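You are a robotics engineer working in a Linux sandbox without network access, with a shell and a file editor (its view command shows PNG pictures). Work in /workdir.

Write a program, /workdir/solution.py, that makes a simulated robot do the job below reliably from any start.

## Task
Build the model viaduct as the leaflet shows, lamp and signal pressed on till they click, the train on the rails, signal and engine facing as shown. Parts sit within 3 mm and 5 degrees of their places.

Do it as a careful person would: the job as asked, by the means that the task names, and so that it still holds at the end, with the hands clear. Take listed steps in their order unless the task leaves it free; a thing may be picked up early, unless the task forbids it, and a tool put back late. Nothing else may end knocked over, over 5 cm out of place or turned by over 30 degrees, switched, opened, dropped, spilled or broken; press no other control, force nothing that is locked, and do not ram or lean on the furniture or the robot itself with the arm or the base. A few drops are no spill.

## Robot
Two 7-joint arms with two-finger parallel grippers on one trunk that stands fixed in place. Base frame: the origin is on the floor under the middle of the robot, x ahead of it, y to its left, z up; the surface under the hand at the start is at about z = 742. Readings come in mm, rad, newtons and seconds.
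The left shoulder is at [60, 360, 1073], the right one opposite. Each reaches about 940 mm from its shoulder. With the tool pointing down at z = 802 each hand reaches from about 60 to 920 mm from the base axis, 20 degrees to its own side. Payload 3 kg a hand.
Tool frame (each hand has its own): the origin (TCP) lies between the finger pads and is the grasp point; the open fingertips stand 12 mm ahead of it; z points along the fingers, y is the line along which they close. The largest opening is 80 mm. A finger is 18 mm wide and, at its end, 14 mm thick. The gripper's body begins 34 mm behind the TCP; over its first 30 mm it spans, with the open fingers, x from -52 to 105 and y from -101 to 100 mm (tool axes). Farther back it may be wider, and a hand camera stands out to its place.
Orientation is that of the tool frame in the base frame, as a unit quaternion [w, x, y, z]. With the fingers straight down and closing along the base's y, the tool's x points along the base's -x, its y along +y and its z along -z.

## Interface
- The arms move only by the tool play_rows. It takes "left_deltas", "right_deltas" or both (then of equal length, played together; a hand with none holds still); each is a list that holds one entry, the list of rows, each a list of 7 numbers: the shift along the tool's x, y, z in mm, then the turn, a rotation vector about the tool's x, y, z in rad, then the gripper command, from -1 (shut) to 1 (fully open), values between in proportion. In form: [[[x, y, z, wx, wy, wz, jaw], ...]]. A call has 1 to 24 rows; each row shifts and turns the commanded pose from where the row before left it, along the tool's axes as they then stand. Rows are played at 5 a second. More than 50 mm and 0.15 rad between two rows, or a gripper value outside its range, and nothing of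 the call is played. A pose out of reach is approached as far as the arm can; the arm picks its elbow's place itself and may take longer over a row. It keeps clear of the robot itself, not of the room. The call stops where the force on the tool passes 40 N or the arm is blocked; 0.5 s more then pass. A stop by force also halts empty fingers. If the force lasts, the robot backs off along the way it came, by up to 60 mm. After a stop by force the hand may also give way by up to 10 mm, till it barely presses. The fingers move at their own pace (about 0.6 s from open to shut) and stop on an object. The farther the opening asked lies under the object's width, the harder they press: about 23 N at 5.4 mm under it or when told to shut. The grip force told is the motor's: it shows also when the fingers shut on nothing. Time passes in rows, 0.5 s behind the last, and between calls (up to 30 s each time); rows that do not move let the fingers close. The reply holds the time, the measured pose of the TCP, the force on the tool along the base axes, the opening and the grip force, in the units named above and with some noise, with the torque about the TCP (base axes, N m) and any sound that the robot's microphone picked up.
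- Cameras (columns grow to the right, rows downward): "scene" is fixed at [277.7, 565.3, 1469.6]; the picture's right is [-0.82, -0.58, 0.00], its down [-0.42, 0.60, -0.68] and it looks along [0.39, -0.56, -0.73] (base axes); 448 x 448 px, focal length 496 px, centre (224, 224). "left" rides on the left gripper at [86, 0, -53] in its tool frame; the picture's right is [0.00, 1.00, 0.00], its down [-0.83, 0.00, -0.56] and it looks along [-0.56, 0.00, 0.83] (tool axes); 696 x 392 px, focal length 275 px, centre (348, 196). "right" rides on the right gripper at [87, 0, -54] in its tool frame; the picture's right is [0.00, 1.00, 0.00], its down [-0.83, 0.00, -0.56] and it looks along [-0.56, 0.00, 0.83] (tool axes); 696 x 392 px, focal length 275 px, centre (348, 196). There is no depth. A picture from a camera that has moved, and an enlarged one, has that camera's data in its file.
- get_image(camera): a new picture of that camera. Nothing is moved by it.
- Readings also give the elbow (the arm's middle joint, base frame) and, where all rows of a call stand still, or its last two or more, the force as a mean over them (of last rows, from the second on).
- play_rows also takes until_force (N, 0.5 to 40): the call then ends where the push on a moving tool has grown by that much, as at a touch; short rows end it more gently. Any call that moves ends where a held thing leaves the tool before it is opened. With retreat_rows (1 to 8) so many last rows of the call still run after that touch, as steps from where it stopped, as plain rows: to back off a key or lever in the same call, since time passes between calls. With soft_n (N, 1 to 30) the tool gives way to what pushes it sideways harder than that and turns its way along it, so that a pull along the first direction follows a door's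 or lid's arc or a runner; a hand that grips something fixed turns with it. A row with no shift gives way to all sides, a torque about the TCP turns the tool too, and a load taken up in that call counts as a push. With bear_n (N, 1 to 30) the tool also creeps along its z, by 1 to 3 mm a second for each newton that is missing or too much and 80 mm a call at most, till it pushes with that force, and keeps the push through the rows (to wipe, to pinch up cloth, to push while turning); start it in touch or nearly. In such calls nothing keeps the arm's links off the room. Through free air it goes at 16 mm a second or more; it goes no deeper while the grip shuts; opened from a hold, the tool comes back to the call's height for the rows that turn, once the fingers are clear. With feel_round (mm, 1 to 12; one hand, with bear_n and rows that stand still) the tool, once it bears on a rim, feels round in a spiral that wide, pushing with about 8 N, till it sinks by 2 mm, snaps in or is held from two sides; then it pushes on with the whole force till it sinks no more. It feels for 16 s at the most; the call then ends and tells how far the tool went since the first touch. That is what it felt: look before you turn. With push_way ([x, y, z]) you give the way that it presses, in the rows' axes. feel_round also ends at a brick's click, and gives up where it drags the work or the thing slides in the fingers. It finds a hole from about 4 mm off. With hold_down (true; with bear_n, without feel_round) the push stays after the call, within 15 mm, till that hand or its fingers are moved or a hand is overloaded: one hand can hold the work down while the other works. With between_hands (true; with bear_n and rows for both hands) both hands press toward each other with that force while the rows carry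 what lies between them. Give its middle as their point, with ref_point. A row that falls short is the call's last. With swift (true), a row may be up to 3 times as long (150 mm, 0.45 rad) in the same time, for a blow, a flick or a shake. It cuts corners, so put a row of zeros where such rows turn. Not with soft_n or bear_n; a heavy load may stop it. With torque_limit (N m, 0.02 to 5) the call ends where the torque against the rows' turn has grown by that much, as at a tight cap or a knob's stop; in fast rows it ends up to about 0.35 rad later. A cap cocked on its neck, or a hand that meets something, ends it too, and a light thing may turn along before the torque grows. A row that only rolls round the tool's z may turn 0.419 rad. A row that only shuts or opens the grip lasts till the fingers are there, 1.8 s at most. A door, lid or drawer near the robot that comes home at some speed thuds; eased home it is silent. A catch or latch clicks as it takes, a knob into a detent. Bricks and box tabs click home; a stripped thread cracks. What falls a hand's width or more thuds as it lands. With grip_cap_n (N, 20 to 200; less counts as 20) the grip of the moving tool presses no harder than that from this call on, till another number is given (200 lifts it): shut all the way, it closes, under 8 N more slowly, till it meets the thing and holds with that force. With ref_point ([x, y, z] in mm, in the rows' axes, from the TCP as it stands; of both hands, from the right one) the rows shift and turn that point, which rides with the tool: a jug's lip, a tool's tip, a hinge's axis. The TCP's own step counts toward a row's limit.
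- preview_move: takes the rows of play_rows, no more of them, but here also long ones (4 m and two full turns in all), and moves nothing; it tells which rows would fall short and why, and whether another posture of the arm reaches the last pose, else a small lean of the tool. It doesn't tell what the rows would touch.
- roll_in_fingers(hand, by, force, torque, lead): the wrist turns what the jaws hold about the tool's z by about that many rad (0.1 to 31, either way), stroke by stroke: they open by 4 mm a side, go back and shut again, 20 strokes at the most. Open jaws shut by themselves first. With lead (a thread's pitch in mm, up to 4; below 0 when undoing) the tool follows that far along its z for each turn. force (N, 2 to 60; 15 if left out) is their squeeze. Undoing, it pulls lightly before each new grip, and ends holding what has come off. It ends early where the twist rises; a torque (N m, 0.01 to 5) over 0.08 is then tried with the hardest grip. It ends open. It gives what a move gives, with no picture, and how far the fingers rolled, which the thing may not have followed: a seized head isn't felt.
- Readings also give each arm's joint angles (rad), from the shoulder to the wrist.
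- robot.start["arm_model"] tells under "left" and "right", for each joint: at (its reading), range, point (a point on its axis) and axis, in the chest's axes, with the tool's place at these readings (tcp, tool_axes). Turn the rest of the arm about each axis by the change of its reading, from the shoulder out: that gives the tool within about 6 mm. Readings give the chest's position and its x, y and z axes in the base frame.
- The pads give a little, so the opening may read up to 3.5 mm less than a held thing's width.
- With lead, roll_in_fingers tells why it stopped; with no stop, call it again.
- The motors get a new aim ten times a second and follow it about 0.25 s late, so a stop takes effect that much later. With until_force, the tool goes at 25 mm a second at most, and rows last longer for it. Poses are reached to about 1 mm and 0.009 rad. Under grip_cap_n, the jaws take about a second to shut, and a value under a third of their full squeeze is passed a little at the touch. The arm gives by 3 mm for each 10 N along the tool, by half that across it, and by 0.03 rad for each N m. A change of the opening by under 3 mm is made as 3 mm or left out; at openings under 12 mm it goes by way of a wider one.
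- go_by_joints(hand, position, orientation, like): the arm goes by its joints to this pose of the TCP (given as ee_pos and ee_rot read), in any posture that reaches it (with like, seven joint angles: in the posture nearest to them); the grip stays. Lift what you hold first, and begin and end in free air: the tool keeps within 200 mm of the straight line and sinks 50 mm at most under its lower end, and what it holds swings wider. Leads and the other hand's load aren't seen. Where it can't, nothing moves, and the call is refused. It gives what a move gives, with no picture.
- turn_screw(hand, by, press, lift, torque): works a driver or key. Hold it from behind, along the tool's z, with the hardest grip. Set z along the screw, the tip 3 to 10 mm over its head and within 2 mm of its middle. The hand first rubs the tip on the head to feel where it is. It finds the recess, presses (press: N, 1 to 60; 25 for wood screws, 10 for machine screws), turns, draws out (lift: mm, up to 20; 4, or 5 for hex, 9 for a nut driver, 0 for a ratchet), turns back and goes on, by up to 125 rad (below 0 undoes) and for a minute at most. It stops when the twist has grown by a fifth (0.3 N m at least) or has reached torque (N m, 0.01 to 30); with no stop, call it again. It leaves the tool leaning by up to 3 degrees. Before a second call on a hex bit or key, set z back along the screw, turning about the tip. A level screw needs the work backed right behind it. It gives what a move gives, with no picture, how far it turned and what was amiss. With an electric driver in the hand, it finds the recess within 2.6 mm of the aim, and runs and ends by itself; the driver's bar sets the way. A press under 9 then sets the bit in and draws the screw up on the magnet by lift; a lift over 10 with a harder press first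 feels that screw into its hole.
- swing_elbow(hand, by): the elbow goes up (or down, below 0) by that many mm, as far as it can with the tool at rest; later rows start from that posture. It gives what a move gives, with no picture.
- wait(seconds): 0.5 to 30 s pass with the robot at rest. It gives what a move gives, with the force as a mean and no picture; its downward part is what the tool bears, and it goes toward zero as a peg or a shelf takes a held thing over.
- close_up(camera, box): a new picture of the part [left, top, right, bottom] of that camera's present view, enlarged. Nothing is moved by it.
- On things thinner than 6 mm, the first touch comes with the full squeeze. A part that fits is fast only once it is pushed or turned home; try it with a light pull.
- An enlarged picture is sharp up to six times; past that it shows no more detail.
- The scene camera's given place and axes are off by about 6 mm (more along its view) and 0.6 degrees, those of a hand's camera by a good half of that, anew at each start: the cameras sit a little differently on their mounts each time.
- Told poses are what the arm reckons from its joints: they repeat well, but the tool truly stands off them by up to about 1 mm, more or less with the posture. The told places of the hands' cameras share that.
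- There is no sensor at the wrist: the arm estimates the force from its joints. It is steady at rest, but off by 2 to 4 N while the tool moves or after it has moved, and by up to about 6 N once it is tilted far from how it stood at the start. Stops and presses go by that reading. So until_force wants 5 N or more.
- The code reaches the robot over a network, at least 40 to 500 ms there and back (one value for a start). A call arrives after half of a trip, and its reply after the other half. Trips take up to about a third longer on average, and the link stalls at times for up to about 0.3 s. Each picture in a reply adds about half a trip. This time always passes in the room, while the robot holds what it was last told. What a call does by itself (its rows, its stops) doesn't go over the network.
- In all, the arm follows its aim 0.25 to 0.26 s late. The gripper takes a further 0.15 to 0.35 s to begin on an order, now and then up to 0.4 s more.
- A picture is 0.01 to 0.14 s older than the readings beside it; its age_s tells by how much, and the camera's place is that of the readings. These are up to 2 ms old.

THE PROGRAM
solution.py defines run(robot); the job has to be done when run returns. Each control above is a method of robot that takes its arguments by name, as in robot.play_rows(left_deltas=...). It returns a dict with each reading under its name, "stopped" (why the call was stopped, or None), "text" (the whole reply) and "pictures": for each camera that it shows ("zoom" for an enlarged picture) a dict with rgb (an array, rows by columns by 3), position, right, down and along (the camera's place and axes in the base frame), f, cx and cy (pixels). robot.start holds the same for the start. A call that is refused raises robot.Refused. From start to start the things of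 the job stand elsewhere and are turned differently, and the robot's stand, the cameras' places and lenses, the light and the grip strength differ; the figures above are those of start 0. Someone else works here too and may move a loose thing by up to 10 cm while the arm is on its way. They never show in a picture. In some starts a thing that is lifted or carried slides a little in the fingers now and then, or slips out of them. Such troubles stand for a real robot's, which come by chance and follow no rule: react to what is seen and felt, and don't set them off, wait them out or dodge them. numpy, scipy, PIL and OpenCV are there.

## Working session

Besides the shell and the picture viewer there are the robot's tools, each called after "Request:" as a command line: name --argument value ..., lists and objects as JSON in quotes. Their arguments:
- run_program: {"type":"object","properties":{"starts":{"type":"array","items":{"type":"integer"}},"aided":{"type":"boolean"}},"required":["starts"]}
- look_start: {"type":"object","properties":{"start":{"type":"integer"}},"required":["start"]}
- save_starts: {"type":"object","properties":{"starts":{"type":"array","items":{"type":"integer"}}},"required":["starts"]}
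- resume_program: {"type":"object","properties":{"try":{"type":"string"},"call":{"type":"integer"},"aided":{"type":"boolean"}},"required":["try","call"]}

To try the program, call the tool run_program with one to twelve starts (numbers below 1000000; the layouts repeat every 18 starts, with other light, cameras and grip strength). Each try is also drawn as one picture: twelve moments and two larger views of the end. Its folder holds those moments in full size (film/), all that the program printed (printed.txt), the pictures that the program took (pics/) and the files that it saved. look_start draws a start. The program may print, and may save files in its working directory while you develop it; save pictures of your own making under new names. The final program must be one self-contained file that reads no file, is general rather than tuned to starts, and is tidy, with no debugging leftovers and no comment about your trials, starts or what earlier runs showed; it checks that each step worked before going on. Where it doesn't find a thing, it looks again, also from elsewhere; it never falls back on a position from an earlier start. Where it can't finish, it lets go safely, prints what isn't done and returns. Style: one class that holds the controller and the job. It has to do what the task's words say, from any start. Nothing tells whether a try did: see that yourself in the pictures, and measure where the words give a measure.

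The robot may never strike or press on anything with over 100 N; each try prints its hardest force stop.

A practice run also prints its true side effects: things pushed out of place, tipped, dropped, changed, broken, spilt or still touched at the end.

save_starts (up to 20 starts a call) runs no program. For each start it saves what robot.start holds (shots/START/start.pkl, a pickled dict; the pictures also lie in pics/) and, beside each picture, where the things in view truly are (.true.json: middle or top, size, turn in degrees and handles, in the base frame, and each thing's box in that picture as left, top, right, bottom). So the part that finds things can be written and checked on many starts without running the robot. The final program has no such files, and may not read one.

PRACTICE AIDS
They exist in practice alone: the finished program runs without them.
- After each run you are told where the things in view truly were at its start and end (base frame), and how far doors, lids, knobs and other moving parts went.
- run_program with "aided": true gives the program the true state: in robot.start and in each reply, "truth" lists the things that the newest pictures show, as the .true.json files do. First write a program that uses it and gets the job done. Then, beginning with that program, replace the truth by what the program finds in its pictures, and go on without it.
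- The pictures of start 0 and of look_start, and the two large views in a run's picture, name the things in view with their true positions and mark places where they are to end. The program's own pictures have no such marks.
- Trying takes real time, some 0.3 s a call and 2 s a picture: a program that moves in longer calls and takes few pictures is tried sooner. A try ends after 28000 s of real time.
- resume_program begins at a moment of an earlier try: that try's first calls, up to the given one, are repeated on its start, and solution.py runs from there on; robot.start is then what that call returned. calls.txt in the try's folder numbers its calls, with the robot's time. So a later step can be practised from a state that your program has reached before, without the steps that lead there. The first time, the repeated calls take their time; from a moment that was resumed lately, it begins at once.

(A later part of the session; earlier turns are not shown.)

```bash
cd /workdir; cat src/00_head.py src/10_solids.py src/20_kit.py
```

```text
"""Builds the model viaduct: finds the parts with the hand cameras and puts them in, step by step."""
from collections import Counter
from contextlib import suppress
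from functools import cache, partial
from itertools import combinations, islice, product, repeat
from types import SimpleNamespace

import cv2
import numpy as np
from scipy import ndimage
from scipy.optimize import least_squares
from scipy.spatial import ConvexHull, cKDTree
from scipy.spatial.transform import Rotation

TABLE_Z = 742.0
X, Y, Z = np.eye(3)
ELBOW_UP = np.array([0.0, 0.2, 0.0, 1.9, 0.0, 1.0, 0.0])
STRETCHED_ELBOW = 0.47


# ---------------------------------------------------------------- poses (4 x 4, mm)

def pose(position=(0, 0, 0), rotation=None):
    out = np.eye(4)
    out[:3, 3] = position
    if rotation is not None:
        out[:3, :3] = rotation
    return out


def turn(axis, degrees):
    return Rotation.from_rotvec(np.asarray(axis, float) * np.radians(degrees)).as_matrix()


def inverse(frame):
    return pose(-frame[:3, :3].T @ frame[:3, 3], frame[:3, :3].T)


def apply(frame, points):
    return np.asarray(points, float) @ frame[:3, :3].T + frame[:3, 3]


def shifted(frame, shift):
    return pose(frame[:3, 3] + shift, frame[:3, :3])


def twisted(frame, twist, about):
    """The frame turned by the rotation vector twist[3:] about a point, then shifted by twist[:3]."""
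    rotation = Rotation.from_rotvec(twist[3:]).as_matrix()
    return pose(about + twist[:3] - rotation @ about, rotation) @ frame


def rotation_between(a, b):
    """Rotation vector that takes frame a's axes to frame b's."""
    return Rotation.from_matrix(b[:3, :3] @ a[:3, :3].T).as_rotvec()


def twist_between(a, b):
    """Shift and rotation vector that take frame a to frame b."""
    return np.r_[b[:3, 3] - a[:3, 3], rotation_between(a, b)]


def angle_between(a, b):
    return np.degrees(np.linalg.norm(rotation_between(a, b)))


def unit(vectors):
    return vectors / np.maximum(np.linalg.norm(vectors, axis=-1, keepdims=True), 1e-9)


def upright_like(frame, other):
    """The frame turned about its own z to head the way the other does."""
    x = other[:3, 0] @ frame[:3, :3]
    return frame @ pose(rotation=turn(Z, np.degrees(np.arctan2(x[1], x[0]))))


def nearest_on_way(poses, frame):
    """The pose on the way through the poses that is nearest to the frame."""
    weight = np.repeat([1.0, 30.0], 3)
    candidates = []
    for a, b in zip(poses, poses[1:]):
        row, done = twist_between(a, b) * weight, twist_between(a, frame) * weight
        part = row * np.clip(row @ done / max(row @ row, 1e-9), 0, 1)
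        candidates.append((np.linalg.norm(done - part), twisted(a, part / weight, a[:3, 3])))
    return min(candidates, key=lambda item: item[0])[1]
# ---------------------------------------------------------------- shapes made of convex solids

def solid(points, paint, top=None):
    """Convex hull of the points; 'top' is the paint of the faces that look up."""
    points = np.array(points, float)
    planes = []
    for plane in ConvexHull(points).equations:
        if not any(np.allclose(plane, other, atol=1e-4) for other in planes):
            planes.append(plane)
    planes = np.array(planes)
    on_plane = np.abs(points @ planes[:, :3].T + planes[:, 3]) < 1e-3
    edges = []
    for f, g in combinations(range(len(planes)), 2):
        shared = np.flatnonzero(on_plane[:, f] & on_plane[:, g])
        if len(shared) == 2:
            edges.append((*shared, f, g))
    paints = [top if top and plane[2] > 0.6 else paint for plane in planes]
    return SimpleNamespace(points=points, planes=planes, edges=edges, on_plane=on_plane, paints=paints)


def box(xs, ys, zs, paint, top=None):
    return solid(list(product(xs, ys, zs)), paint, top)


def block(length, width, zs, paint, top=None, at=(0, 0), chamfer=(0, 0)):
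    """Upright box about a centre, with its lower and upper edges chamfered."""
    levels = [(zs[0] + chamfer[0], 0), (zs[1] - chamfer[1], 0)]
    levels += [(z, cut) for z, cut in zip(zs, chamfer) if cut]
    return solid([(at[0] + a * (length / 2 - cut), at[1] + b * (width / 2 - cut), z)
                  for z, cut in levels for a in (-1, 1) for b in (-1, 1)], paint, top)


def lathe(profile, paint, at=(0, 0), sides=8, along_x=False):
    """Body turned from (radius, height) pairs about an upright axis, or about one along x at (y, z)."""
    angles = (np.arange(sides) + 0.5) * 2 * np.pi / sides
    points = np.array([(at[0] + r * np.cos(a), at[1] + r * np.sin(a), h) for r, h in profile for a in angles])
    return solid(points[:, [2, 0, 1]] if along_x else points, paint)


def plate(xs, ys, zs, pockets, paint, top=None):
    """Slab with rectangular holes (x, y, length, width) through it, as a list of boxes."""
    cuts = sorted({*xs, *(x + s * length / 2 for x, _, length, _ in pockets for s in (-1, 1))})
    boxes = []
    for x0, x1 in zip(cuts, cuts[1:]):
        stops = sorted([*ys] + [y + s * width / 2 for x, y, length, width in pockets for s in (-1, 1)
                                if abs((x0 + x1) / 2 - x) < length / 2])
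        boxes += [box((x0, x1), span, zs, paint, top) for span in zip(stops[::2], stops[1::2])
                  if span[1] - span[0] > 0.01]
    return boxes


def stack_planes(solids):
    planes = np.zeros((len(solids), max(len(s.planes) for s in solids), 4))
    planes[..., 3] = -1e6
    for row, s in zip(planes, solids):
        row[:len(s.planes)] = s.planes
    return planes


def clearance(planes, points):
    """Distance of each point from each solid: below zero inside, somewhat too small near corners."""
    flat = planes.reshape(-1, 4)
    return (points @ flat[:, :3].T + flat[:, 3]).reshape(len(points), *planes.shape[:2]).max(2)


def hidden(planes, points, eye, skin=0.25):
    """Which points have a solid between them and the eye."""
    flat = planes.reshape(-1, 4)
    size = (len(points), *planes.shape[:2])
    ray = unit(eye - points)
    height = ((points + skin * ray) @ flat[:, :3].T + flat[:, 3] + 0.02).reshape(size)
    slope = (ray @ flat[:, :3].T).reshape(size)
    crossing = -height / np.where(np.abs(slope) < 1e-9, 1e-9, slope)
    enter = np.where(slope <= -1e-9, crossing, 0).max(2).clip(0)
    leave = np.where(slope > -1e-9, crossing, np.inf).min(2)
    return (enter < np.minimum(leave, np.linalg.norm(eye - points, axis=1)[:, None])).any(1)


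def edge_samples(solids, planes, spacing):
    """Short pieces of the edges that show: middle, half length as a vector, both face normals, crispness."""
    def occupant(points):
        inside = clearance(planes, points) < 0
        return np.where(inside.any(1), inside.argmax(1), -1)

    rows, source = [], []
    for number, s in enumerate(solids):
        for i, j, f, g in s.edges:
            a, b = s.points[i], s.points[j]
            count = max(1, round(np.linalg.norm(b - a) / spacing))
            share = (np.arange(count) + 0.5) / count
            middles = a + np.outer(share, b - a)
            normals = s.planes[[f, g], :3]
            buried, seamless, repainted = np.ones(count, bool), np.zeros(count, bool), np.zeros(count, bool)
            for face, normal, other in ((f, *normals), (g, *normals[::-1])):
                onward = 0.2 * unit(other - normal * (other @ normal))
                covered = occupant(middles - onward + 0.05 * normal) >= 0
                buried &= covered
                beyond = occupant(middles + onward - 0.05 * normal)
                flush = (beyond >= 0) & (occupant(middles + onward + 0.05 * normal) < 0) & ~covered
                for k in np.flatnonzero(flush):
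                    neighbour = solids[beyond[k]]
                    same = neighbour.paints[np.argmax(neighbour.planes[:, :3] @ normal)] == s.paints[face]
                    seamless[k] |= same or beyond[k] < number
                    repainted[k] |= not same
            crisp = 1.0 if s.paints[f] != s.paints[g] else 0.5 * (normals[0] @ normals[1] < 0.5)
            for k in np.flatnonzero(~buried & ~seamless):
                rows.append([*middles[k], *(b - a) * 0.42 / count, *normals.ravel(), max(crisp, repainted[k])])
                source.append((number, i, j, share[k]))
    rows = np.array(rows)
    return SimpleNamespace(points=rows[:, :3], half=rows[:, 3:6], normals=rows[:, 6:12].reshape(-1, 2, 3),
                           crisp=rows[:, 12], source=source)


def face_samples(solids, planes, spacing):
    """Evenly strewn points of the outer surface, with normal and paint."""
    random = np.random.default_rng(0)
    points, normals, paints = [], [], []
    for s in solids:
        for f, plane in enumerate(s.planes):
            corners = s.points[s.on_plane[:, f]]
            u = unit(corners[1] - corners[0])
            axes = np.array([u, np.cross(plane[:3], u)])
            flat = (corners - corners[0]) @ axes.T
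            grid = np.array(list(product(*(np.arange(low + spacing * random.random(), high, spacing)
                                           for low, high in zip(flat.min(0), flat.max(0)))))).reshape(-1, 2)
            spots = corners[0] + grid @ axes
            spots = spots[(spots @ s.planes[:, :3].T + s.planes[:, 3]).max(1) < 1e-3]
            spots = spots[clearance(planes, spots + 0.1 * plane[:3]).min(1) > 0]
            points += list(spots)
            normals += [plane[:3]] * len(spots)
            paints += [s.paints[f]] * len(spots)
    return SimpleNamespace(points=np.array(points), normals=np.array(normals), paints=np.array(paints))


def body(solids):
    """Just enough of a shape to block a view or bump into things."""
    corners = np.vstack([s.points for s in solids])
    low, high = corners.min(0), corners.max(0)
    return SimpleNamespace(solids=solids, planes=stack_planes(solids), corners=corners, low=low, high=high,
                           centre=(low + high) / 2, radius=np.linalg.norm(high - low) / 2)


def shape(solids, spacing):
    """A body with samples of its edges and faces, so that it can be fitted to pictures."""
    form = body(solids)
    form.edges = edge_samples(solids, form.planes, spacing)
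    form.faces = face_samples(solids, form.planes, spacing * 0.8)
    form.skin = np.vstack([form.corners, form.edges.points, form.faces.points[::2]])
    form.members = [(form, pose())]
    return form


def assembly(members):
    """Several (shape, pose) pairs as one shape, good for fitting its edges."""
    def gathered(field, moved):
        return np.concatenate([moved(frame, getattr(form.edges, field)) for form, frame in members])

    def turned(frame, vectors):
        return vectors @ frame[:3, :3].T

    edges = SimpleNamespace(points=gathered('points', apply), half=gathered('half', turned),
                            normals=gathered('normals', turned), crisp=gathered('crisp', lambda _, crisp: crisp))
    low, high = edges.points.min(0), edges.points.max(0)
    return SimpleNamespace(edges=edges, members=members, centre=(low + high) / 2, radius=np.linalg.norm(high - low) / 2)


def gap_between(form, frame, cloud, limit):
    """The least distance, up to the limit, from a shape to a cloud of points."""
    local = (cloud - frame[:3, 3]) @ frame[:3, :3]
    for axis in (2, 0, 1):
        local = local[(local[:, axis] > form.low[axis] - limit) & (local[:, axis] < form.high[axis] + limit)]
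    return min(limit, clearance(form.planes, local).min()) if len(local) else limit


def height_over_table(form, frames):
    """The height of a shape's lowest corner, for one pose or an array of them."""
    return (frames[..., 2, :3] @ form.corners.T).min(-1) + frames[..., 2, 3] - TABLE_Z


def farthest_apart(form, a, b):
    """How far any corner of a shape lies apart in two poses."""
    return np.linalg.norm(apply(a, form.corners) - apply(b, form.corners), axis=1).max()


def sits_at(kind, frame, goal):
    """Whether a part sits well within the job's bounds of a pose, or of one that looks the same."""
    if kind.name == 'lamp':
        goal = upright_like(goal, frame)
    near = np.linalg.norm(apply(frame, kind.centre) - apply(goal, kind.centre)) < 2.5
    return near and min(angle_between(frame, goal @ twin) for twin in kind.symmetry) < 4
# ---------------------------------------------------------------- the kit
# Each part's origin is the middle of its underside; x runs along the viaduct and z up.

def base_solids():
    solids = [block(270, 120, (0, 7), 'black'), box((-18, 18), (-60, 60), (7, 8.2), 'water')]
    for side in (-1, 1):
        xs = sorted((18 * side, 135 * side))
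        pockets = [(35 * side, 0, 24.8, 40.8), (107 * side, 0, 28.8, 40.8)] + [(-70, -44, 30.8, 20.8)] * (side < 0)
        solids.append(box(xs, (-60, 60), (7, 10), 'earth', 'cream'))
        solids += plate(xs, (-60, 60), (10, 16), pockets, 'earth', 'grass')
    return solids


def pier_solids():
    return [block(24, 40, (0, 4.8), 'stone', chamfer=(1.2, 0)), block(19.8, 35.8, (4.8, 50), 'brick'),
            block(28, 44, (50, 54), 'stone', 'cream'), *plate((-14, 14), (-22, 22), (54, 59), [(0, 0, 20.8, 36.8)], 'stone')]


def abutment_solids():
    return [block(28, 40, (0, 4.6), 'stone', chamfer=(1.2, 0)), block(23.8, 35.8, (4.6, 50), 'brick'),
            box((-16, 14), (-22, 22), (50, 54), 'stone', 'cream'),
            *plate((-16, 14), (-22, 22), (54, 59), [(-6.9, 0, 11, 36.8)], 'stone'),
            block(13, 35.9, (59, 90), 'brick', at=(5.45, 0)), block(13, 35.9, (90, 94), 'stone', at=(5.45, 0), chamfer=(0, 1.2))]


def hut_solids():
    roof = [(x, y, z) for x in (-15.4, 15.4) for y, z in ((-10.8, 22.2), (10.8, 22.2), (0, 31.1))]
    return [block(30, 20, (0, 6), 'earth', chamfer=(1, 0)), block(29.6, 19.9, (6, 22.2), 'wall'),
            block(5.4, 20.1, (6, 19), 'door'), solid(roof, 'wall', 'slate')]


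def arch_solids():
    solids = [*plate((-34.55, 34.55), (-18, 18), (34.1, 40), [(0, 0, 17.6, 17.6)], 'red')]
    vault = [(25 * np.cos(a), 5 + 25 * np.sin(a)) for a in np.radians(np.linspace(0, 180, 9))]
    for (x0, z0), (x1, z1) in zip(vault, vault[1:]):
        solids.append(solid([(x, y, z) for y in (-17.9, 17.9) for x, low in ((x0, z0), (x1, z1)) for z in (low, 34.1)], 'brick'))
    for side in (-1, 1):
        solids.append(block(9.5, 36, (0, 4.9), 'stone', at=(29.75 * side, 0), chamfer=(1.2, 0)))
        solids.append(block(9.5, 35.8, (4.9, 34.1), 'brick', at=(29.75 * side, 0)))
    return solids


def deck_solids():
    pockets = [(0, 0, 200.8, 25), (0, 21.5, 170.8, 8.6), (0, -21.5, 170.8, 8.6)]
    return [*(block(16, 16, (0, 5), 'stone', at=(x, 0), chamfer=(1.2, 0)) for x in (-70, 0, 70)),
            block(242, 58.2, (5, 11), 'stone', 'cream'), *plate((-121, 121), (-29.1, 29.1), (11, 15), pockets, 'stone'),
            *(lathe([(2.5, 15), (2.5, 20.3), (1.4, 22)], 'brass', (x, 21.5), 12) for x in (-103, 103))]


def track_solids():
    return [block(200, 24.2, (0, 9), 'ballast', chamfer=(1.2, 0)),
            *(block(200, 2.1, (9, 11.5), 'black', 'steel', at=(0, y)) for y in (-8.1, 8.1))]


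def parapet_solids():
    return [block(170, 7.9, (0, 16.4), 'brick', chamfer=(1, 0)), block(170, 8.2, (16.4, 18.4), 'stone')]


def post_foot(paint):
    return [solid(lathe([(7.5, 0), (7.5, 8)], paint).points @ turn(Z, 22.5), paint), lathe([(7.5, 8), (7.5, 13), (2.9, 16)], paint)]


def lamp_solids():
    return [*post_foot('dark green'), lathe([(2.45, 16), (2, 38)], 'dark green'),
            lathe([(2.6, 38), (4.7, 45)], 'glass'), lathe([(5.2, 45), (0.8, 49)], 'dark green')]


def signal_solids():
    return [*post_foot('white'), lathe([(2.45, 16), (2, 51.5)], 'white'), lathe([(2.6, 51.5), (0.3, 55.5)], 'black'),
            *(box(xs, (-3.2, -2), (43.6, 48.2), paint) for xs, paint in (((-15, -12), 'scarlet'), ((-12, -9.6), 'white'), ((-9.6, 2.6), 'scarlet')))]


def wheels(xs):
    return [solid([(x + 6 * np.cos(a), y + side, 6 + 6 * np.sin(a)) for a in np.radians(range(0, 360, 30)) for side in (-1.2, 1.2)], 'black')
            for x in xs for y in (-7.5, 7.5)]


def wagon_solids():
    return [block(43.8, 23.9, (9.2, 12.6), 'black'), block(44.2, 23.9, (12.6, 25.4), 'yellow', 'load'), *wheels((-11, 11)),
            *(block(1, 22.2, (6.3, 12.5), 'scarlet', at=(x, 0)) for x in (-21.8, 21.8))]


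def engine_solids():
    roof = [(x, side * y, z) for x in (-25.9, -8.9) for side in (-1, 1) for y, z in ((12.4, 36.3), (6.5, 38.7))]
    return [block(52.6, 24, (10.8, 13.6), 'black'), block(30, 12.6, (4, 10.8), 'black'), *wheels((-13, 13)),
            box((-24.7, -9.9), (-12.3, 12.3), (13.6, 36.3), 'green'), solid(roof, 'black'),
            box((-9.9, 14), (-12, 12), (13.6, 23.9), 'green'), lathe([(7.6, -9.9), (7.6, 18)], 'green', (0, 23.2), 12, True),
            lathe([(7.6, 18), (7.6, 24.7)], 'black', (0, 23.2), 12, True),
            lathe([(3.8, 29), (3.8, 33.2), (1.9, 35.2)], 'brass', (4, 0)), lathe([(2.2, 29), (2.9, 39)], 'black', (21.2, 0)),
            *(block(0.7, 22.1, (7.8, 13.5), 'scarlet', at=(x, 0)) for x in (-26.65, 26.65))]


def resting_poses(form, symmetry):
    """The ways a shape can lie on a flat top, each as a pose with the shape's centre over the origin."""
    hulls = [ConvexHull(s.points) for s in form.solids]
    mass_centre = np.average([h.points.mean(0) for h in hulls], axis=0, weights=[h.volume for h in hulls])
    facets = ConvexHull(form.corners).equations
    heights = -(facets[:, :3] @ mass_centre + facets[:, 3])
    downs = []
    for down in (-Z, X, -X, Y, -Y, Z):
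        for _ in range(20):
            down = facets[np.argmax(facets[:, :3] @ down / heights), :3]
        sole = form.corners[form.corners @ down > (form.corners @ down).max() - 0.3]
        steady = np.ptp(sole, axis=0).max() > 0.25 * np.ptp(form.corners @ down)
        if steady and all(down @ twin[:3, :3] @ other < 0.95 for other in downs for twin in symmetry):
            downs.append(down)
    poses = []
    for down in downs:
        rotation = Rotation.align_vectors([-Z], [down])[0].as_matrix()
        middle = rotation @ form.centre
        poses.append(pose((-middle[0], -middle[1], -(form.corners @ rotation[2]).min()), rotation))
    return poses


def make_kind(name, solids, fold=1, spacing=4.0):
    """A kind of part: its shape, the turns about z that leave it looking the same, and its ways to lie."""
    kind = shape(solids, spacing)
    kind.name = name
    kind.symmetry = [pose(rotation=turn(Z, 360 * i / fold)) for i in range(fold)]
    kind.rests = resting_poses(kind, kind.symmetry)
    kind.pinches = cache(partial(pinches_of, kind))
    return kind


def make_kit():
    kinds = [make_kind('base', base_solids(), spacing=5),
             make_kind('abutment', abutment_solids()), make_kind('pier', pier_solids(), 2),
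             make_kind('hut', hut_solids(), 2, 3), make_kind('arch', arch_solids(), 2),
             make_kind('deck', deck_solids()), make_kind('track', track_solids(), 2),
             make_kind('parapet', parapet_solids(), 2), make_kind('lamp', lamp_solids(), 8, 2.5),
             make_kind('signal', signal_solids(), spacing=2.5), make_kind('wagon', wagon_solids(), 2, 3),
             make_kind('engine', engine_solids(), spacing=3)]
    return {kind.name: kind for kind in kinds}


# The leaflet's steps in their order: the part, its place on the base, and its turn about z there.
STEPS = [('abutment', (-107, 0, 10), 180), ('abutment', (107, 0, 10), 0), ('pier', (-35, 0, 10), 0), ('pier', (35, 0, 10), 0),
         ('hut', (-70, -44, 10), 0), ('arch', (-70, 0, 64), 0), ('arch', (70, 0, 64), 0), ('arch', (0, 0, 64), 0),
         ('deck', (0, 0, 99), 0), ('track', (0, 0, 110), 0), ('parapet', (0, 21.5, 110), 0), ('parapet', (0, -21.5, 110), 0),
         ('lamp', (-103, 21.5, 114), 0), ('signal', (103, 21.5, 114), 0), ('wagon', (-36, 0, 119.6), 0), ('engine', (36, 0, 119.6), 0)]
POSTS = ('lamp', 'signal')


# ---------------------------------------------------------------- the hand, in the tool frame

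def finger_solids(gap, grown=0.0):
    """Pad, slanting shank and root of both fingers."""
    sections = [(9, [(12, 0, 14.5), (-8, 0, 15.5)]), (10, [(-6, 8, 14.5), (-23, 17, 26.5)]),
                (10.5, [(-23, 10.5, 26.5), (-36, 10.5, 26.5)])]
    return [solid([(a * (half + grown), side * (gap / 2 + y), z + grown * (z > 0)) for a in (-1, 1)
                   for z, inner, outer in levels for y in (inner - grown, outer + grown)], 'black')
            for side in (-1, 1) for half, levels in sections]


def hand_body_solids():
    """Palm, the box on its back, the camera on its stalk, and the wrist."""
    camera = [(75, -66), (92, -48), (113, -62), (97, -84), (30, -98), (30, -85)]
    return [solid([(a * x, b * y, z) for x, y, z in ((20, 101, -34), (32, 104, -102)) for a in (-1, 1) for b in (-1, 1)], 'white'),
            box((-52, -20), (-17, 17), (-84, -44), 'black'),
            solid([(x, y, z) for x, z in camera for y in (-16, 16)], 'black'),
            lathe([(52, -270), (50, -100)], 'white'), box((0, 80), (-80, 80), (-160, -110), 'white')]


@cache
def fingers(gap, grown=0.0):
    return body(finger_solids(gap, grown))


@cache
def hand_skin(gap):
    return np.vstack([shape(hand_body_solids(), 12).skin, shape(finger_solids(gap), 6).skin])


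HAND_BODY = body(hand_body_solids())
LENS = np.array([86.0, 0.0, -53.0])
```

```bash
cd /workdir; cat src/30_fit.py src/40_arm.py
```

```text
# ---------------------------------------------------------------- fitting a shape to pictures

def project(view, points):
    """Pixel (array) coordinates of the points, and their depth."""
    local = (points - view.camera[:3, 3]) @ view.camera[:3, :3]
    depth = np.maximum(local[..., 2], 1e-3)
    return local[..., :2] / depth[..., None] * view.f + view.centre, depth


def in_picture(view, pixels, margin=0):
    size = np.array(view.image.shape[1::-1]) - 1
    return ((pixels > margin) & (pixels < size - margin)).all(-1)


def lookup(image, pixels):
    grid = pixels.reshape(len(pixels), -1, 2).astype(np.float32)
    values = cv2.remap(image, grid, None, cv2.INTER_LINEAR, borderMode=cv2.BORDER_REPLICATE)
    return values.reshape(pixels.shape[:-1] + image.shape[2:])


def unblocked(view, points, bodies):
    """Which points the view sees past the given (shape, pose) pairs and past the hand's own parts."""
    eye = view.camera[:3, 3]
    free = np.ones(len(points), bool)
    rays = unit(points - eye)
    for form, frame in [*bodies, *view.blockers]:
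        middle = apply(frame, form.centre) - eye
        near = free & (np.linalg.norm(np.cross(rays, middle), axis=1) < form.radius)
        if near.any():
            back = inverse(frame)
            free[near] = ~hidden(form.planes, apply(back, points[near]), apply(back, eye))
    return free


def trace_edges(view, form, frame, others, reach, width):
    """Looks across each visible edge piece, 'reach' mm to both sides, for colour steps 'width' mm wide.

    Gives per piece its step strength at evenly spaced offsets, and how a move of the shape shifts it.
    """
    edges = form.edges
    points = apply(frame, edges.points)
    half = edges.half @ frame[:3, :3].T
    ray = unit(points - view.camera[:3, 3])
    facing = np.einsum('nkj,nj->nk', edges.normals, ray @ frame[:3, :3]) < 0
    weight = np.where(facing.all(1), edges.crisp, facing.any(1))
    across = np.cross(half, ray)
    weight = weight * np.minimum(np.linalg.norm(across, axis=1), 2.0)
    pixels, depth = project(view, points)
    keep = np.flatnonzero((weight > 0.1) & in_picture(view, pixels, 4) & (depth > 20))
    keep = keep[unblocked(view, points[keep], [*((member, frame @ place) for member, place in form.members), *others])]
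    if len(keep) == 0:
        return None
    points, half, across, pixels = points[keep], half[keep], unit(across[keep]), pixels[keep]
    pixel_size = np.median(depth[keep]) / view.f
    step = max(0.7 * pixel_size, width / 3)
    wide = max(2, round(width / step))
    count = max(4, round(reach / step))
    offsets = np.arange(-count - wide, count + wide + 1) * step
    along = (project(view, points + half)[0] - pixels)[:, None, None]
    sideways = (project(view, points + across)[0] - pixels)[:, None, None]
    grid = pixels[:, None, None] + offsets[:, None, None] * sideways + np.linspace(-1, 1, 7)[:, None] * along
    profile = lookup(view.image, grid).mean(2)
    kernel = np.sin(np.linspace(-np.pi, np.pi, 2 * wide + 3))[1:-1]
    change = ndimage.correlate1d(profile, kernel / kernel.clip(0).sum(), axis=1)[:, wide:-wide]
    brighter = change.mean(2, keepdims=True)
    strength = np.sqrt(brighter[..., 0] ** 2 + 3 * ((change - brighter) ** 2).sum(2))
    lever = points - apply(frame, form.centre)
    return SimpleNamespace(strength=strength, offsets=offsets[wide:-wide], step=step, weight=weight[keep],
                           jacobian=np.hstack([across, np.cross(lever, across)]), index=keep, pixels=pixels)


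def trace_all(views, form, frame, others, reach, width):
    traces = [trace_edges(view, form, frame, others, reach, width) for view in views]
    return [trace for trace in traces if trace is not None]


def nearest_steps(trace, expected, spread):
    """Per edge piece the offset of the best colour step near the expected one, and how far to trust it."""
    s = trace.strength
    peak = (s[:, 1:-1] >= s[:, :-2]) & (s[:, 1:-1] > s[:, 2:])
    bend = np.minimum(s[:, :-2] - 2 * s[:, 1:-1] + s[:, 2:], -1e-6)
    where = trace.offsets[1:-1] + trace.step * (0.5 * (s[:, :-2] - s[:, 2:]) / bend).clip(-0.5, 0.5)
    clear = s[:, 1:-1] ** 2 / (s[:, 1:-1] ** 2 + 0.07 ** 2)
    nearness = 1 / (1 + ((where - expected[:, None]) / spread) ** 2) ** 2
    best = (peak * clear * nearness * s[:, 1:-1] ** 0.3).argmax(1)
    rows = np.arange(len(s))
    return where[rows, best], (peak * clear * nearness)[rows, best]


def slide_to_edges(views, form, frame, others, moves, reach):
    """Tries all combinations of the moves (twists at their largest) and keeps the one that suits the edges best."""
    traces = trace_all(views, form, frame, others, 1.6 * reach, max(0.6, reach / 5))
    if not traces:
        return frame
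    twists = np.array(list(product(np.linspace(-1, 1, 15), repeat=len(moves)))) @ moves
    score = 0
    for trace in traces:
        clear = trace.strength / (trace.strength + 0.12)
        clear -= clear.mean(1, keepdims=True)
        column = np.rint((twists @ trace.jacobian.T - trace.offsets[0]) / trace.step).astype(int)
        score = score + clear[np.arange(len(clear)), column.clip(0, clear.shape[1] - 1)] @ trace.weight
    return twisted(frame, twists[np.argmax(score)], apply(frame, form.centre))


def share_found(form, traces, found):
    """The share of the edges that were found; those of each direction count, so that a few long lines won't do."""
    weight = np.concatenate([trace.weight for trace in traces])
    direction = np.abs(form.edges.half[np.concatenate([trace.index for trace in traces])]).argmax(1)
    amount = np.bincount(direction, weight)
    share = (np.bincount(direction, weight * found) + 2 * np.average(found, weights=weight)) / (amount + 2)
    return np.exp(np.average(np.log(share + 0.01), weights=amount ** 0.35))


def snap_to_edges(views, form, frame, others, stiffness, prior=None, spreads=(1.0, 0.5, 0.25)):
    """Least squares fit of the pose to the edges; 'stiffness' (6 x 6) ties it to the prior pose.

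    Gives the pose, the share of the edges that were found, and the information matrix of the fit.
    """
    prior = frame if prior is None else prior
    support, information = 0.0, np.zeros((6, 6))
    for spread in spreads:
        traces = trace_all(views, form, frame, others, 3 * spread, 0.6 * spread)
        if not traces:
            break
        centre = apply(frame, form.centre)
        drift = np.r_[centre - apply(prior, form.centre), rotation_between(prior, frame)]
        twist = np.zeros(6)
        for _ in range(5):
            information, pull, found = np.zeros((6, 6)), np.zeros(6), []
            for trace in traces:
                noise = max(spread, 1.2 * trace.step)
                where, trust = nearest_steps(trace, trace.jacobian @ twist, noise)
                weighted = trace.jacobian.T * (trust * trace.weight) / (4 * noise ** 2)
                information += weighted @ trace.jacobian
                pull += weighted @ where
                found.append(np.minimum(1, 2.5 * trust))
            twist = np.linalg.solve(information + stiffness, pull - stiffness @ drift)
        frame = twisted(frame, twist, centre)
        support = share_found(form, traces, np.concatenate(found))
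    return frame, support, information


def stiffness_of(shifts, degrees, axes=np.eye(3)):
    """Inverse covariance of a pose known to within the given shifts and turns along the given axes."""
    both = np.kron(np.eye(2), axes)
    return both @ np.diag(np.r_[shifts, np.radians(degrees)] ** -2.0) @ both.T


def sureness_of(support, colour, showing=1.0):
    """How sure a fit is, 0 to 1, from the share of its edges that were found, its colours, and how much of it shows."""
    return support ** 2 * colour ** 0.5 * min(1.0, 0.4 + showing)


def fit_in_hand(view, kind, frame, others, reach):
    """Fits a part that may have slid or swung between the pads by 'reach' mm; gives its pose and how sure that is."""
    axes = view.tool[:3, :3]
    if reach:
        swing = min(reach / kind.radius, 0.3) * axes[:, 1]
        lever = apply(frame, kind.centre) - view.tool[:3, 3]
        moves = np.array([np.r_[reach * axes[:, 0], 0, 0, 0], np.r_[reach * axes[:, 2], 0, 0, 0], np.r_[np.cross(swing, lever), swing]])
        frame = slide_to_edges([view], kind, frame, others, moves, reach)
    stiffness = stiffness_of((3, 1, 3) if reach else (1.5, 1, 0.4), (1, 4, 20 if kind.name in POSTS else 1), axes)
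    frame, support, _ = snap_to_edges([view], kind, frame, others, stiffness)
    return frame, sureness_of(support, colour_match([view], kind, frame, others)[0])
# ---------------------------------------------------------------- the arm's reach

def make_arm(model, chest):
    """The joints of one arm in the base frame, at the readings that the robot gives with them."""
    return SimpleNamespace(at=np.array(model['at']), limits=np.array(model['range']),
                           points=apply(chest, model['point']), axes=unit(np.array(model['axis']) @ chest[:3, :3].T),
                           tool=chest @ pose(model['tcp'], np.array(model['tool_axes']).T))


def forward(arm, angles):
    """Joint points, joint axes and the tool's position and axes for rows of joint angles."""
    rotation = np.tile(np.eye(3), (len(angles), 1, 1))
    shift = np.zeros((len(angles), 3))
    points, axes = [], []
    for point, axis, change in zip(arm.points, arm.axes, (angles - arm.at).T):
        points.append(rotation @ point + shift)
        axes.append(rotation @ axis)
        cross = np.cross(np.eye(3), axis)
        change = change[:, None, None]
        rotation = rotation @ (np.eye(3) + np.sin(change) * cross + (1 - np.cos(change)) * (cross @ cross))
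        shift = points[-1] - rotation @ point
    return np.stack(points, 1), np.stack(axes, 1), rotation @ arm.tool[:3, 3] + shift, rotation @ arm.tool[:3, :3]


def solve_arm(arm, tools):
    """Elbow-up joint angles for tool poses, and the room (rad) left to the joint limits: below zero out of reach."""
    tools = np.asarray(tools)
    low, high = arm.limits.T.copy()
    low[3] = STRETCHED_ELBOW
    angles = np.tile(ELBOW_UP, (len(tools), 1))
    wrist = tools[:, :3, 3] - 200 * tools[:, :3, 2] - arm.points[0]
    own = forward(arm, angles[:1])[2][0] - arm.points[0]
    angles[:, 0] += (np.arctan2(wrist[:, 1], wrist[:, 0]) - np.arctan2(own[1], own[0])) * np.sign(arm.axes[0, 2])
    for step in range(30):
        points, axes, position, rotation = forward(arm, angles)
        lean = np.cross(rotation[:, :, 2], tools[:, :3, 2])
        error = np.hstack([(tools[:, :3, 3] - position) / 300, lean])
        tilting = axes - rotation[:, None, :, 2] * (axes @ rotation[:, :, 2:])
        jacobian = np.concatenate([np.cross(axes, position[:, None] - points) / 300, tilting], 2)[:, :6]
        ease = -angles[:, :6] * [0, 0, 0.4, 0, 0.03, 0] * (step < 22)
        error -= np.einsum('nji,nj->ni', jacobian, ease)
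        gram = jacobian.transpose(0, 2, 1) @ jacobian + 0.003 * np.eye(6)
        change = ease + (jacobian @ np.linalg.solve(gram, error[..., None]))[..., 0]
        angles[:, :6] = (angles[:, :6] + change.clip(-0.4, 0.4)).clip(low[:6], high[:6])
    points, axes, position, rotation = forward(arm, angles)
    sine = (np.cross(rotation[:, :, 0], tools[:, :3, 0]) * axes[:, 6]).sum(1)
    middle = (low[6] + high[6]) / 2
    roll = angles[:, 6] + np.arctan2(sine, (rotation[:, :, 0] * tools[:, :3, 0]).sum(1))
    angles[:, 6] = (roll - middle + np.pi) % (2 * np.pi) - np.pi + middle
    miss = np.linalg.norm(tools[:, :3, 3] - position, axis=1) + 100 * np.linalg.norm(
        tools[:, :3, 2] - rotation[:, :, 2], axis=1)
    room = np.minimum(angles - low, high - angles).min(1)
    return angles, np.where(miss < 2, room, -1.0), points
```

```bash
cd /workdir; cat src/35_find.py
```

```text
# ---------------------------------------------------------------- finding things in pictures

# Brightness, red over green and green over blue (logarithms, against the grey mat), then the leeway of each.
PAINTS = {
    'baize': (-0.1, -0.4, 0.14, 0.45, 0.15, 0.1),
    'ballast': (0.05, 0.08, 0.09, 0.55, 0.12, 0.11), 'black': (-0.6, 0.08, 0.04, 0.5, 0.12, 0.12),
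    'brass': (0.05, 0.17, 0.8, 0.45, 0.12, 0.3), 'brick': (-0.35, 0.6, 0.27, 0.45, 0.24, 0.15),
    'cream': (0.45, 0.06, 0.19, 0.45, 0.07, 0.08), 'dark green': (-0.45, -0.24, 0.16, 0.38, 0.13, 0.11),
    'door': (-0.55, -0.12, -0.04, 0.4, 0.16, 0.1), 'earth': (-0.3, 0.2, 0.27, 0.45, 0.12, 0.2),
    'glass': (0.42, 0.06, 0.42, 0.45, 0.11, 0.2), 'grass': (-0.04, -0.12, 0.75, 0.4, 0.1, 0.22),
    'green': (-0.35, -0.5, 0.5, 0.45, 0.18, 0.18), 'load': (-0.3, 0.2, 0.6, 0.9, 0.12, 0.7),
    'mat': (-0.03, 0.0, 0.0, 0.35, 0.06, 0.05), 'paper': (0.55, 0.02, 0.04, 0.5, 0.08, 0.09),
    'red': (-0.25, 0.72, 0.25, 0.4, 0.25, 0.22), 'scarlet': (-0.1, 0.95, 0.12, 0.45, 0.35, 0.15),
    'slate': (-0.25, -0.01, -0.04, 0.4, 0.08, 0.06), 'steel': (0.5, 0.0, 0.03, 0.45, 0.08, 0.08),
    'stone': (0.35, 0.13, 0.33, 0.45, 0.09, 0.15), 'wall': (0.1, 0.09, 0.14, 0.5, 0.1, 0.12),
    'water': (-0.05, -0.4, -0.07, 0.45, 0.15, 0.1), 'white': (0.55, 0.04, 0.11, 0.36, 0.08, 0.09),
    'wood': (0.45, 0.15, 0.28, 0.35, 0.07, 0.1), 'yellow': (-0.05, 0.27, 1.05, 0.5, 0.12, 0.3),
}
MAT_COLOUR = np.array([4.73, 0.10, 0.04], np.float32)
SHADOW_TINT = np.array([1, -0.12, -0.1], np.float32)
CELL = 2.0
MAT_SIZE = np.array([330, 760])
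LEAFLET_WIDTH = 420
# The marks that tell which way round a nearly symmetric part lies: their paint, and points on them.
MARKS = {'base': ('cream', [(-70 + x, -44 + y, 10) for x in (-8, 0, 8) for y in (-4, 4)]),
         'deck': ('brass', [(x, 21.5, z) for x in (-103, 103) for z in (18, 20, 21.5)])}


def tones(image):
    return np.stack([image.mean(-1), image[..., 0] - image[..., 1], image[..., 1] - image[..., 2]], -1)


def likeness(colours, paint, shade=0.0, shadow=0.0):
    """How well colours suit a paint, 0 to 1, on a face that should be 'shade' and may be 'shadow' darker than a top."""
    spec = np.array(PAINTS[paint], np.float32)
    miss = colours - spec[:3]
    miss[..., 0] += shade
    miss -= miss[..., :1].clip(-np.reshape(shadow, (-1, 1)), 0) * SHADOW_TINT
    return 1 / (1 + ((miss / spec[3:]) ** 2).sum(-1) ** 2 / 4)


def told_camera(picture):
    axes = np.column_stack([picture['right'], picture['down'], picture['along']])
    return pose(picture['position'], Rotation.from_matrix(axes).as_matrix())


def make_view(picture, camera, tool, gap):
    """A hand's picture made ready for use: logarithmic, balanced on the grey mat, the fingers masked."""
    image = np.log(picture['rgb'].astype(np.float32) + 25)
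    colours = tones(cv2.GaussianBlur(image, (0, 0), 1.0)) - MAT_COLOUR
    sparse = colours[::4, ::4].reshape(-1, 3)
    grey = sparse[(np.abs(sparse) < (0.4, 0.08, 0.07)).all(1)]
    if len(grey) > 0.1 * len(sparse):
        colours -= np.median(grey, axis=0)
    view = SimpleNamespace(image=image, colours=colours, camera=camera, tool=tool, f=picture['f'],
                           centre=np.array([picture['cx'], picture['cy']]) - 0.5,
                           blockers=[(fingers(round(gap), 1.0), tool)], mask=np.ones(image.shape[:2], np.float32))
    return masked(view, view.blockers)


def masked(view, bodies):
    """The view without the pixels that the (shape, pose) pairs cover."""
    mask = view.mask.copy()
    for form, frame in bodies:
        for s in form.solids:
            outline = cv2.convexHull(project(view, apply(frame, s.points))[0].clip(-2e4, 2e4).astype(np.int32))
            cv2.fillConvexPoly(mask, outline, 0)
    return SimpleNamespace(**{**vars(view), 'mask': mask})


def plan_layer(views, area, z):
    """The pictures laid on the level plane at height z over area (x0, y0, x1, y1), in cells, rows along x.

    Gives the mean colour, the mean direction of edges (as cosine and sine of twice their normal's angle)
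    and the number of pictures that show each cell.
    """
    rows, columns = int((area[2] - area[0]) / CELL), int((area[3] - area[1]) / CELL)
    colours, edges = np.zeros((rows, columns, 3), np.float32), np.zeros((rows, columns, 2), np.float32)
    count = np.zeros((rows, columns, 1), np.float32)
    fine = CELL / 2
    for view in views:
        origin = np.array([area[0] - fine / 2, area[1] - fine / 2, z]) - view.camera[:3, 3]
        lens = np.array([[view.f, 0, view.centre[0]], [0, view.f, view.centre[1]], [0, 0, 1]])
        warp = lens @ view.camera[:3, :3].T @ np.column_stack([fine * Y, fine * X, origin])
        flat, seen = (cv2.warpPerspective(image, warp, (2 * columns, 2 * rows), flags=cv2.INTER_LINEAR | cv2.WARP_INVERSE_MAP)
                      for image in (view.colours, view.mask))
        seen = cv2.erode((seen > 0.99).astype(np.uint8), np.ones((5, 5), np.uint8))
        left, top, width, height = cv2.boundingRect(seen[::2, ::2].copy())
        if width == 0:
            continue
        cells, crop = np.s_[top:top + height, left:left + width], np.s_[2 * top:2 * (top + height), 2 * left:2 * (left + width)]
        flat = cv2.GaussianBlur(flat[crop], (0, 0), 0.7)
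        dx, dy = (cv2.Sobel(flat, cv2.CV_32F, a, b, scale=0.25) for a, b in ((0, 1), (1, 0)))
        xx, xy, yy = (np.einsum('ijk,ijk->ij', a, b) for a, b in ((dx, dx), (dx, dy), (dy, dy)))
        direction = np.dstack([xx - yy, 2 * xy]) / (xx + yy + 0.14 ** 2)[..., None]
        weight = seen[crop][::2, ::2, None]
        colours[cells] += weight * flat[::2, ::2]
        edges[cells] += weight * cv2.GaussianBlur(direction, (0, 0), 1.1)[::2, ::2]
        count[cells] += weight
    return colours / np.maximum(count, 1), edges / np.maximum(count, 1), count[..., 0]


def look_from_above(kind, rest):
    """A few surface points with their paint, and edge points with their direction, that show from above."""
    back = inverse(rest)
    eye = apply(back, 5000 * Z)
    up = back[:3, 2]
    faces, edges = kind.faces, kind.edges
    spots = np.flatnonzero((faces.normals @ up > 0.5) & (faces.points @ up + rest[2, 3] < 100))
    for slant in (X, -X, Y, -Y):
        spots = spots[~hidden(kind.planes, faces.points[spots], apply(back, 5000 * Z + 1200 * slant))]
    tops = (edges.normals @ up > 0.2).sum(1)
    flat = np.abs(unit(edges.half) @ up) < 0.9
    lines = np.flatnonzero(flat & ((tops == 1) | (tops == 2) & (edges.crisp == 1)) & (edges.points @ up + rest[2, 3] < 100))
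    lines = lines[~hidden(kind.planes, edges.points[lines], eye)]
    random = np.random.default_rng(0)
    spots = random.permutation(spots)[:40]
    length = np.linalg.norm(edges.half[lines], axis=1)
    lines = random.choice(lines, min(len(lines), 70), replace=False, p=length / length.sum())
    along = edges.half[lines] @ rest[:3, :3].T
    return (apply(rest, faces.points[spots]), faces.paints[spots],
            apply(rest, edges.points[lines]), np.arctan2(along[:, 1], along[:, 0]) + np.pi / 2)


def likely_poses(layer, area, kind, rest, level, taken, count):
    """The best matches (score, pose), seen from above, of a kind lying in one way on a top at height 'level'."""
    spots, paints, lines, normals = look_from_above(kind, rest)
    reach = np.linalg.norm(np.vstack([spots, lines])[:, :2], axis=1).max()
    pad = int(reach / CELL) + 2
    maps = {}

    def padded(z, paint):
        key = (4 * round((level + z) / 4), paint)
        if key not in maps:
            colours, edges, seen = layer(key[0])
            image = edges if paint is None else np.where(seen > 0, likeness(colours, paint), 0.5)[..., None]
            maps[key] = np.pad(image.transpose(2, 0, 1), ((0, 0), (pad, pad), (pad, pad))).astype(np.float32)
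        return maps[key]

    rows, columns = layer(4 * round(level / 4))[2].shape
    best, best_yaw = np.zeros((rows, columns), np.float32), np.zeros((rows, columns))
    for yaw in np.linspace(0, 360, 4 * int(np.clip(0.55 * reach, 9, 90)), endpoint=False):
        rotation = turn(Z, yaw)[:2, :2] / CELL
        colour, edge = np.zeros_like(best), np.zeros_like(best)
        for (i, j), z, paint in zip(np.rint(spots[:, :2] @ rotation.T).astype(int) + pad, spots[:, 2], paints):
            colour += padded(z, paint)[0, i:i + rows, j:j + columns]
        for (i, j), z, angle in zip(np.rint(lines[:, :2] @ rotation.T).astype(int) + pad, lines[:, 2], 2 * (normals + np.radians(yaw))):
            cosine, sine = padded(z, None)[:, i:i + rows, j:j + columns]
            edge += cv2.addWeighted(cosine, np.cos(angle), sine, np.sin(angle), 0)
        score = edge * colour ** 2
        best_yaw[score > best] = yaw
        np.maximum(best, score, out=best)
    peaks = np.argwhere((best == ndimage.maximum_filter(best, 9)) & (best > 0))
    peaks = peaks[np.argsort(-best[tuple(peaks.T)])][:10 * count]
    matches = ((best[i, j] / len(lines) / len(spots) ** 2, pose((area[0] + CELL * i, area[1] + CELL * j, level), turn(Z, best_yaw[i, j])) @ rest)
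               for i, j in peaks)
    return list(islice((match for match in matches if not overlaps(kind, match[1], taken)), count))


def overlaps(kind, frame, bodies, depth=2.5):
    """Whether the shape reaches into any of the (shape, pose) pairs."""
    points = apply(frame, kind.faces.points[::max(1, len(kind.faces.points) // 150)])
    middle = apply(frame, kind.centre)
    for form, place in bodies:
        if np.linalg.norm(apply(place, form.centre) - middle) < form.radius + kind.radius:
            local = apply(inverse(place), points)
            if (clearance(form.planes, local).min(1) < 0).mean() > 0.1 or clearance(form.planes, local).min() < -depth:
                return True
    return False


def colour_match(views, form, frame, others):
    """How well the visible surface has its paints, 0 to 1, and how much of it the pictures show."""
    pick = slice(None, None, max(1, len(form.faces.points) // 900))
    points, paints = apply(frame, form.faces.points[pick]), form.faces.paints[pick]
    normals = form.faces.normals[pick] @ frame[:3, :3].T
    suits, showing = {}, 0.0
    for view in views:
        pixels = project(view, points)[0]
        seen = (unit(view.camera[:3, 3] - points) * normals).sum(1) > 0.25
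        seen[seen] = ~hidden(form.planes, form.faces.points[pick][seen], apply(inverse(frame), view.camera[:3, 3]))
        possible = seen.sum()
        seen &= in_picture(view, pixels, 2)
        seen[seen] = unblocked(view, points[seen], others)
        showing = max(showing, seen.sum() / max(possible, 1))
        for paint in set(paints[seen]):
            chosen = seen & (paints == paint)
            shade = 0.3 * (1 - normals[chosen, 2].clip(0))
            shadow = (1 - np.linalg.norm(points[chosen] - view.tool[:3, 3], axis=1) / 200).clip(0)
            suits.setdefault(paint, []).extend(likeness(lookup(view.colours, pixels[chosen]), paint, shade, shadow))
    if not suits:
        return 0.0, 0.0
    means = [np.log(np.mean(values) + 0.03) for values in suits.values()]
    return np.exp(np.average(means, weights=[len(values) ** 0.5 for values in suits.values()])), showing


def level_moves(form, reach):
    return np.array([[reach, 0, 0, 0, 0, 0], [0, reach, 0, 0, 0, 0], [0, 0, 0, 0, 0, min(reach / form.radius, 0.2)]])


def settle(views, kind, frame, others, reach=4.0, loose=1.0):
    """Fits a thing that rests on a top to the pictures; gives its pose and how sure that is, 0 to 1.

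    'loose' scales how far its height and lean may give. In being sure, each picture is allowed a small error of its own.
    """
    start = slide_to_edges(views, kind, frame, others, level_moves(kind, reach), reach)
    lean = loose * (1.5 if kind.radius < 70 else 0.6)
    stiffness = stiffness_of((4, 4, 0.7 * loose), (lean, lean, 5))
    frame, support, _ = snap_to_edges(views, kind, start, others, stiffness, spreads=(1.5, 0.8, 0.4))
    if len(views) < 2:
        return frame, sureness_of(support, *colour_match(views, kind, frame, others))
    verdicts = []
    for view in views:
        own, support, _ = snap_to_edges([view], kind, frame, others, stiffness_of((1, 1, 0.5), (0.5, 0.5, 1)), spreads=(0.8, 0.4))
        verdicts.append((support, *colour_match([view], kind, own, others)))
    supports, colours, showing = np.array(verdicts).T
    return frame, np.average(sureness_of(supports, colours, showing.max()), weights=showing ** 2 + 1e-6)


def settle_lengthwise(views, kind, frame, others, loose=1.0):
    """As settle, but a long part, whose ends tell little, is tried at several places along its length."""
    frame, sureness = settle(views, kind, frame, others, loose=loose)
    shifts = (-24, -16, -8, 8, 16, 24) if kind.radius > 70 and sureness > 0.15 else ()
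    tries = [settle(views, kind, frame @ pose(shift * X), others, loose=loose) for shift in shifts]
    return max([(frame, sureness), *tries], key=lambda item: item[1])


def best_views(views, point, count=3):
    """The pictures that show a point largest and nearest to their middle."""
    def worth(view):
        pixel, depth = project(view, point)
        edge = min(*pixel, *(np.array(view.image.shape[1::-1]) - pixel))
        return min(edge * depth / view.f, 40) * view.f / depth
    return sorted((view for view in views if worth(view) > 0), key=worth, reverse=True)[:count]


def right_way_round(views, kind, frame):
    """Of a nearly symmetric part's two headings, the one in which its marks show."""
    if kind.name not in MARKS:
        return frame
    paint, marks = MARKS[kind.name]

    def marked(heading):
        total = 0.0
        for view in views:
            pixels = project(view, apply(heading, marks))[0]
            total += likeness(lookup(view.colours, pixels), paint) @ in_picture(view, pixels)
        return total
    return max((frame, frame @ pose(rotation=turn(Z, 180))), key=marked)


def find_mat(layer, area):
    """The grey mat's near, right, far and left edge."""
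    colours, _, seen = layer(TABLE_Z)
    grey = np.where(seen > 0, likeness(colours, 'mat') - likeness(colours, 'wood') - likeness(colours, 'baize') - 0.1, 0)
    cover = cv2.matchTemplate(grey.astype(np.float32), np.ones((MAT_SIZE / CELL).astype(int), np.float32), cv2.TM_CCORR)
    corner = area[:2] + CELL * (np.array(np.unravel_index(cover.argmax(), cover.shape)) - 0.5)
    return np.r_[corner, corner + MAT_SIZE]


def find_leaflets(layer, area, mat):
    """Points all over the leaflets, which stand behind the mats and lean back: the viaduct's and the neighbour's."""
    colours, _, seen = layer(TABLE_Z)
    (top, first), (bottom, last) = ((np.array([[mat[2] + 8, mat[1]], [mat[2] + 20, mat[3]]]) - area[:2]) / CELL).astype(int).clip(0)
    strip = np.s_[top:bottom, first:last]
    covered = np.where(seen[strip] > 0, 1 - likeness(colours[strip], 'wood') + likeness(colours[strip], 'paper'), 1).mean(0)
    right = area[1] + CELL * (first + np.convolve(covered, np.ones(int(LEAFLET_WIDTH / CELL)), 'valid').argmax())
    ys = np.r_[np.arange(right - 12, right + LEAFLET_WIDTH + 16, 8), np.arange(mat[1] - 420, mat[1] - 32, 8)]
    return np.array([(mat[2] + 4 + 0.57 * height, y, TABLE_Z + height) for y in ys for height in range(0, 275, 10)])


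def find_strangers(views, known, mat):
    """Points over whatever stands on the neighbour's green mat, to the right of the grey one."""
    area = (mat[0] + 8, mat[1] - 200, mat[2] - 8, mat[1] - 30)
    colours, _, seen = plan_layer([masked(view, known) for view in views], area, TABLE_Z)
    strange = ndimage.binary_opening((likeness(colours, 'baize') < 0.15) & (seen > 0), iterations=4)
    spots = area[:2] + 3 * CELL * np.argwhere(ndimage.binary_dilation(strange)[::3, ::3])
    return np.array([(x, y, TABLE_Z + height) for x, y in spots for height in (10, 25, 38)]).reshape(-1, 3)


def search(views, layer, area, kind, rests, known, level=TABLE_Z, count=4):
    """Fair matches of a kind within the area and clear of the known things, as (sureness, kind, pose)."""
    guesses = []
    for rest in rests:
        for score, frame in likely_poses(layer, area, kind, rest, level, known, (18 if kind.radius < 40 else 8) * count):
            near = best_views(views, apply(frame, kind.centre))
            for guess in (frame, twisted(frame, np.r_[0, 0, 0, 0, 0, np.pi], apply(frame, kind.centre))):
                if guess is frame or all(angle_between(guess, frame @ twin) > 20 for twin in kind.symmetry):
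                    colour, showing = colour_match(near, kind, guess, known)
                    guesses.append((colour * min(1.0, 0.4 + showing) * score ** 0.5, guess, near))
    found = []
    for _, guess, near in sorted(guesses, key=lambda item: -item[0])[:2 * count]:
        frame, sureness = settle(near, kind, guess, known)
        if not overlaps(kind, frame, known):
            found.append((sureness, kind, right_way_round(best_views(views, frame[:3, 3], 8), kind, frame)))
    return found


def sight_base(view, kind, frame, reaches):
    """The base's pose as one picture shows it and the weight (root of the information) of that; None if unclear."""
    if in_picture(view, project(view, apply(frame, kind.edges.points))[0], 10).mean() < 0.4:
        return None
    for reach in reaches:
        frame = slide_to_edges([view], kind, frame, [], np.hstack([view.camera[:3, :3].T * reach, np.zeros((3, 3))]), reach)
        frame = slide_to_edges([view], kind, frame, [], level_moves(kind, reach / 2), reach / 2)
    frame, support, information = snap_to_edges([view], kind, frame, [], stiffness_of((5, 5, 5), (1, 1, 1)), spreads=(2, 1, 0.5, 0.25))
    spread = np.linalg.inv(information + stiffness_of((5, 5, 5), (1, 1, 1))) + np.linalg.inv(stiffness_of((0.3, 0.3, 0.3), (0.06, 0.06, 0.06)))
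    return (frame, np.linalg.cholesky(np.linalg.inv(spread)).T) if support > 0.5 else None


def calibrate(views, kind, frame, reaches):
    """How a camera truly sits on its mount, from pictures of the base: the correction, the base's pose, the misfit."""
    sightings = [(view.camera, *sighting) for view in views if (sighting := sight_base(view, kind, frame, reaches))]
    if len(sightings) < 3:
        return pose(), frame, np.inf

    def unpacked(unknowns):
        return twisted(pose(), unknowns[:6], np.zeros(3)), pose((*unknowns[6:8], TABLE_Z), turn(Z, unknowns[8]))

    def misfit(unknowns):
        mount, base = unpacked(unknowns)
        misses = [unknowns[:6] / (5, 5, 5, 0.01, 0.01, 0.01)]
        for camera, seen, weight in sightings:
            seen = camera @ mount @ inverse(camera) @ seen
            misses.append(weight @ np.r_[apply(seen, kind.centre) - apply(base, kind.centre), rotation_between(base, seen)])
        return np.concatenate(misses)

    guess = np.r_[np.zeros(6), frame[:2, 3], np.degrees(np.arctan2(frame[1, 0], frame[0, 0]))]
    result = least_squares(misfit, guess, loss='soft_l1', x_scale='jac')
    return *unpacked(result.x), np.sqrt(np.mean(result.fun ** 2))
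```

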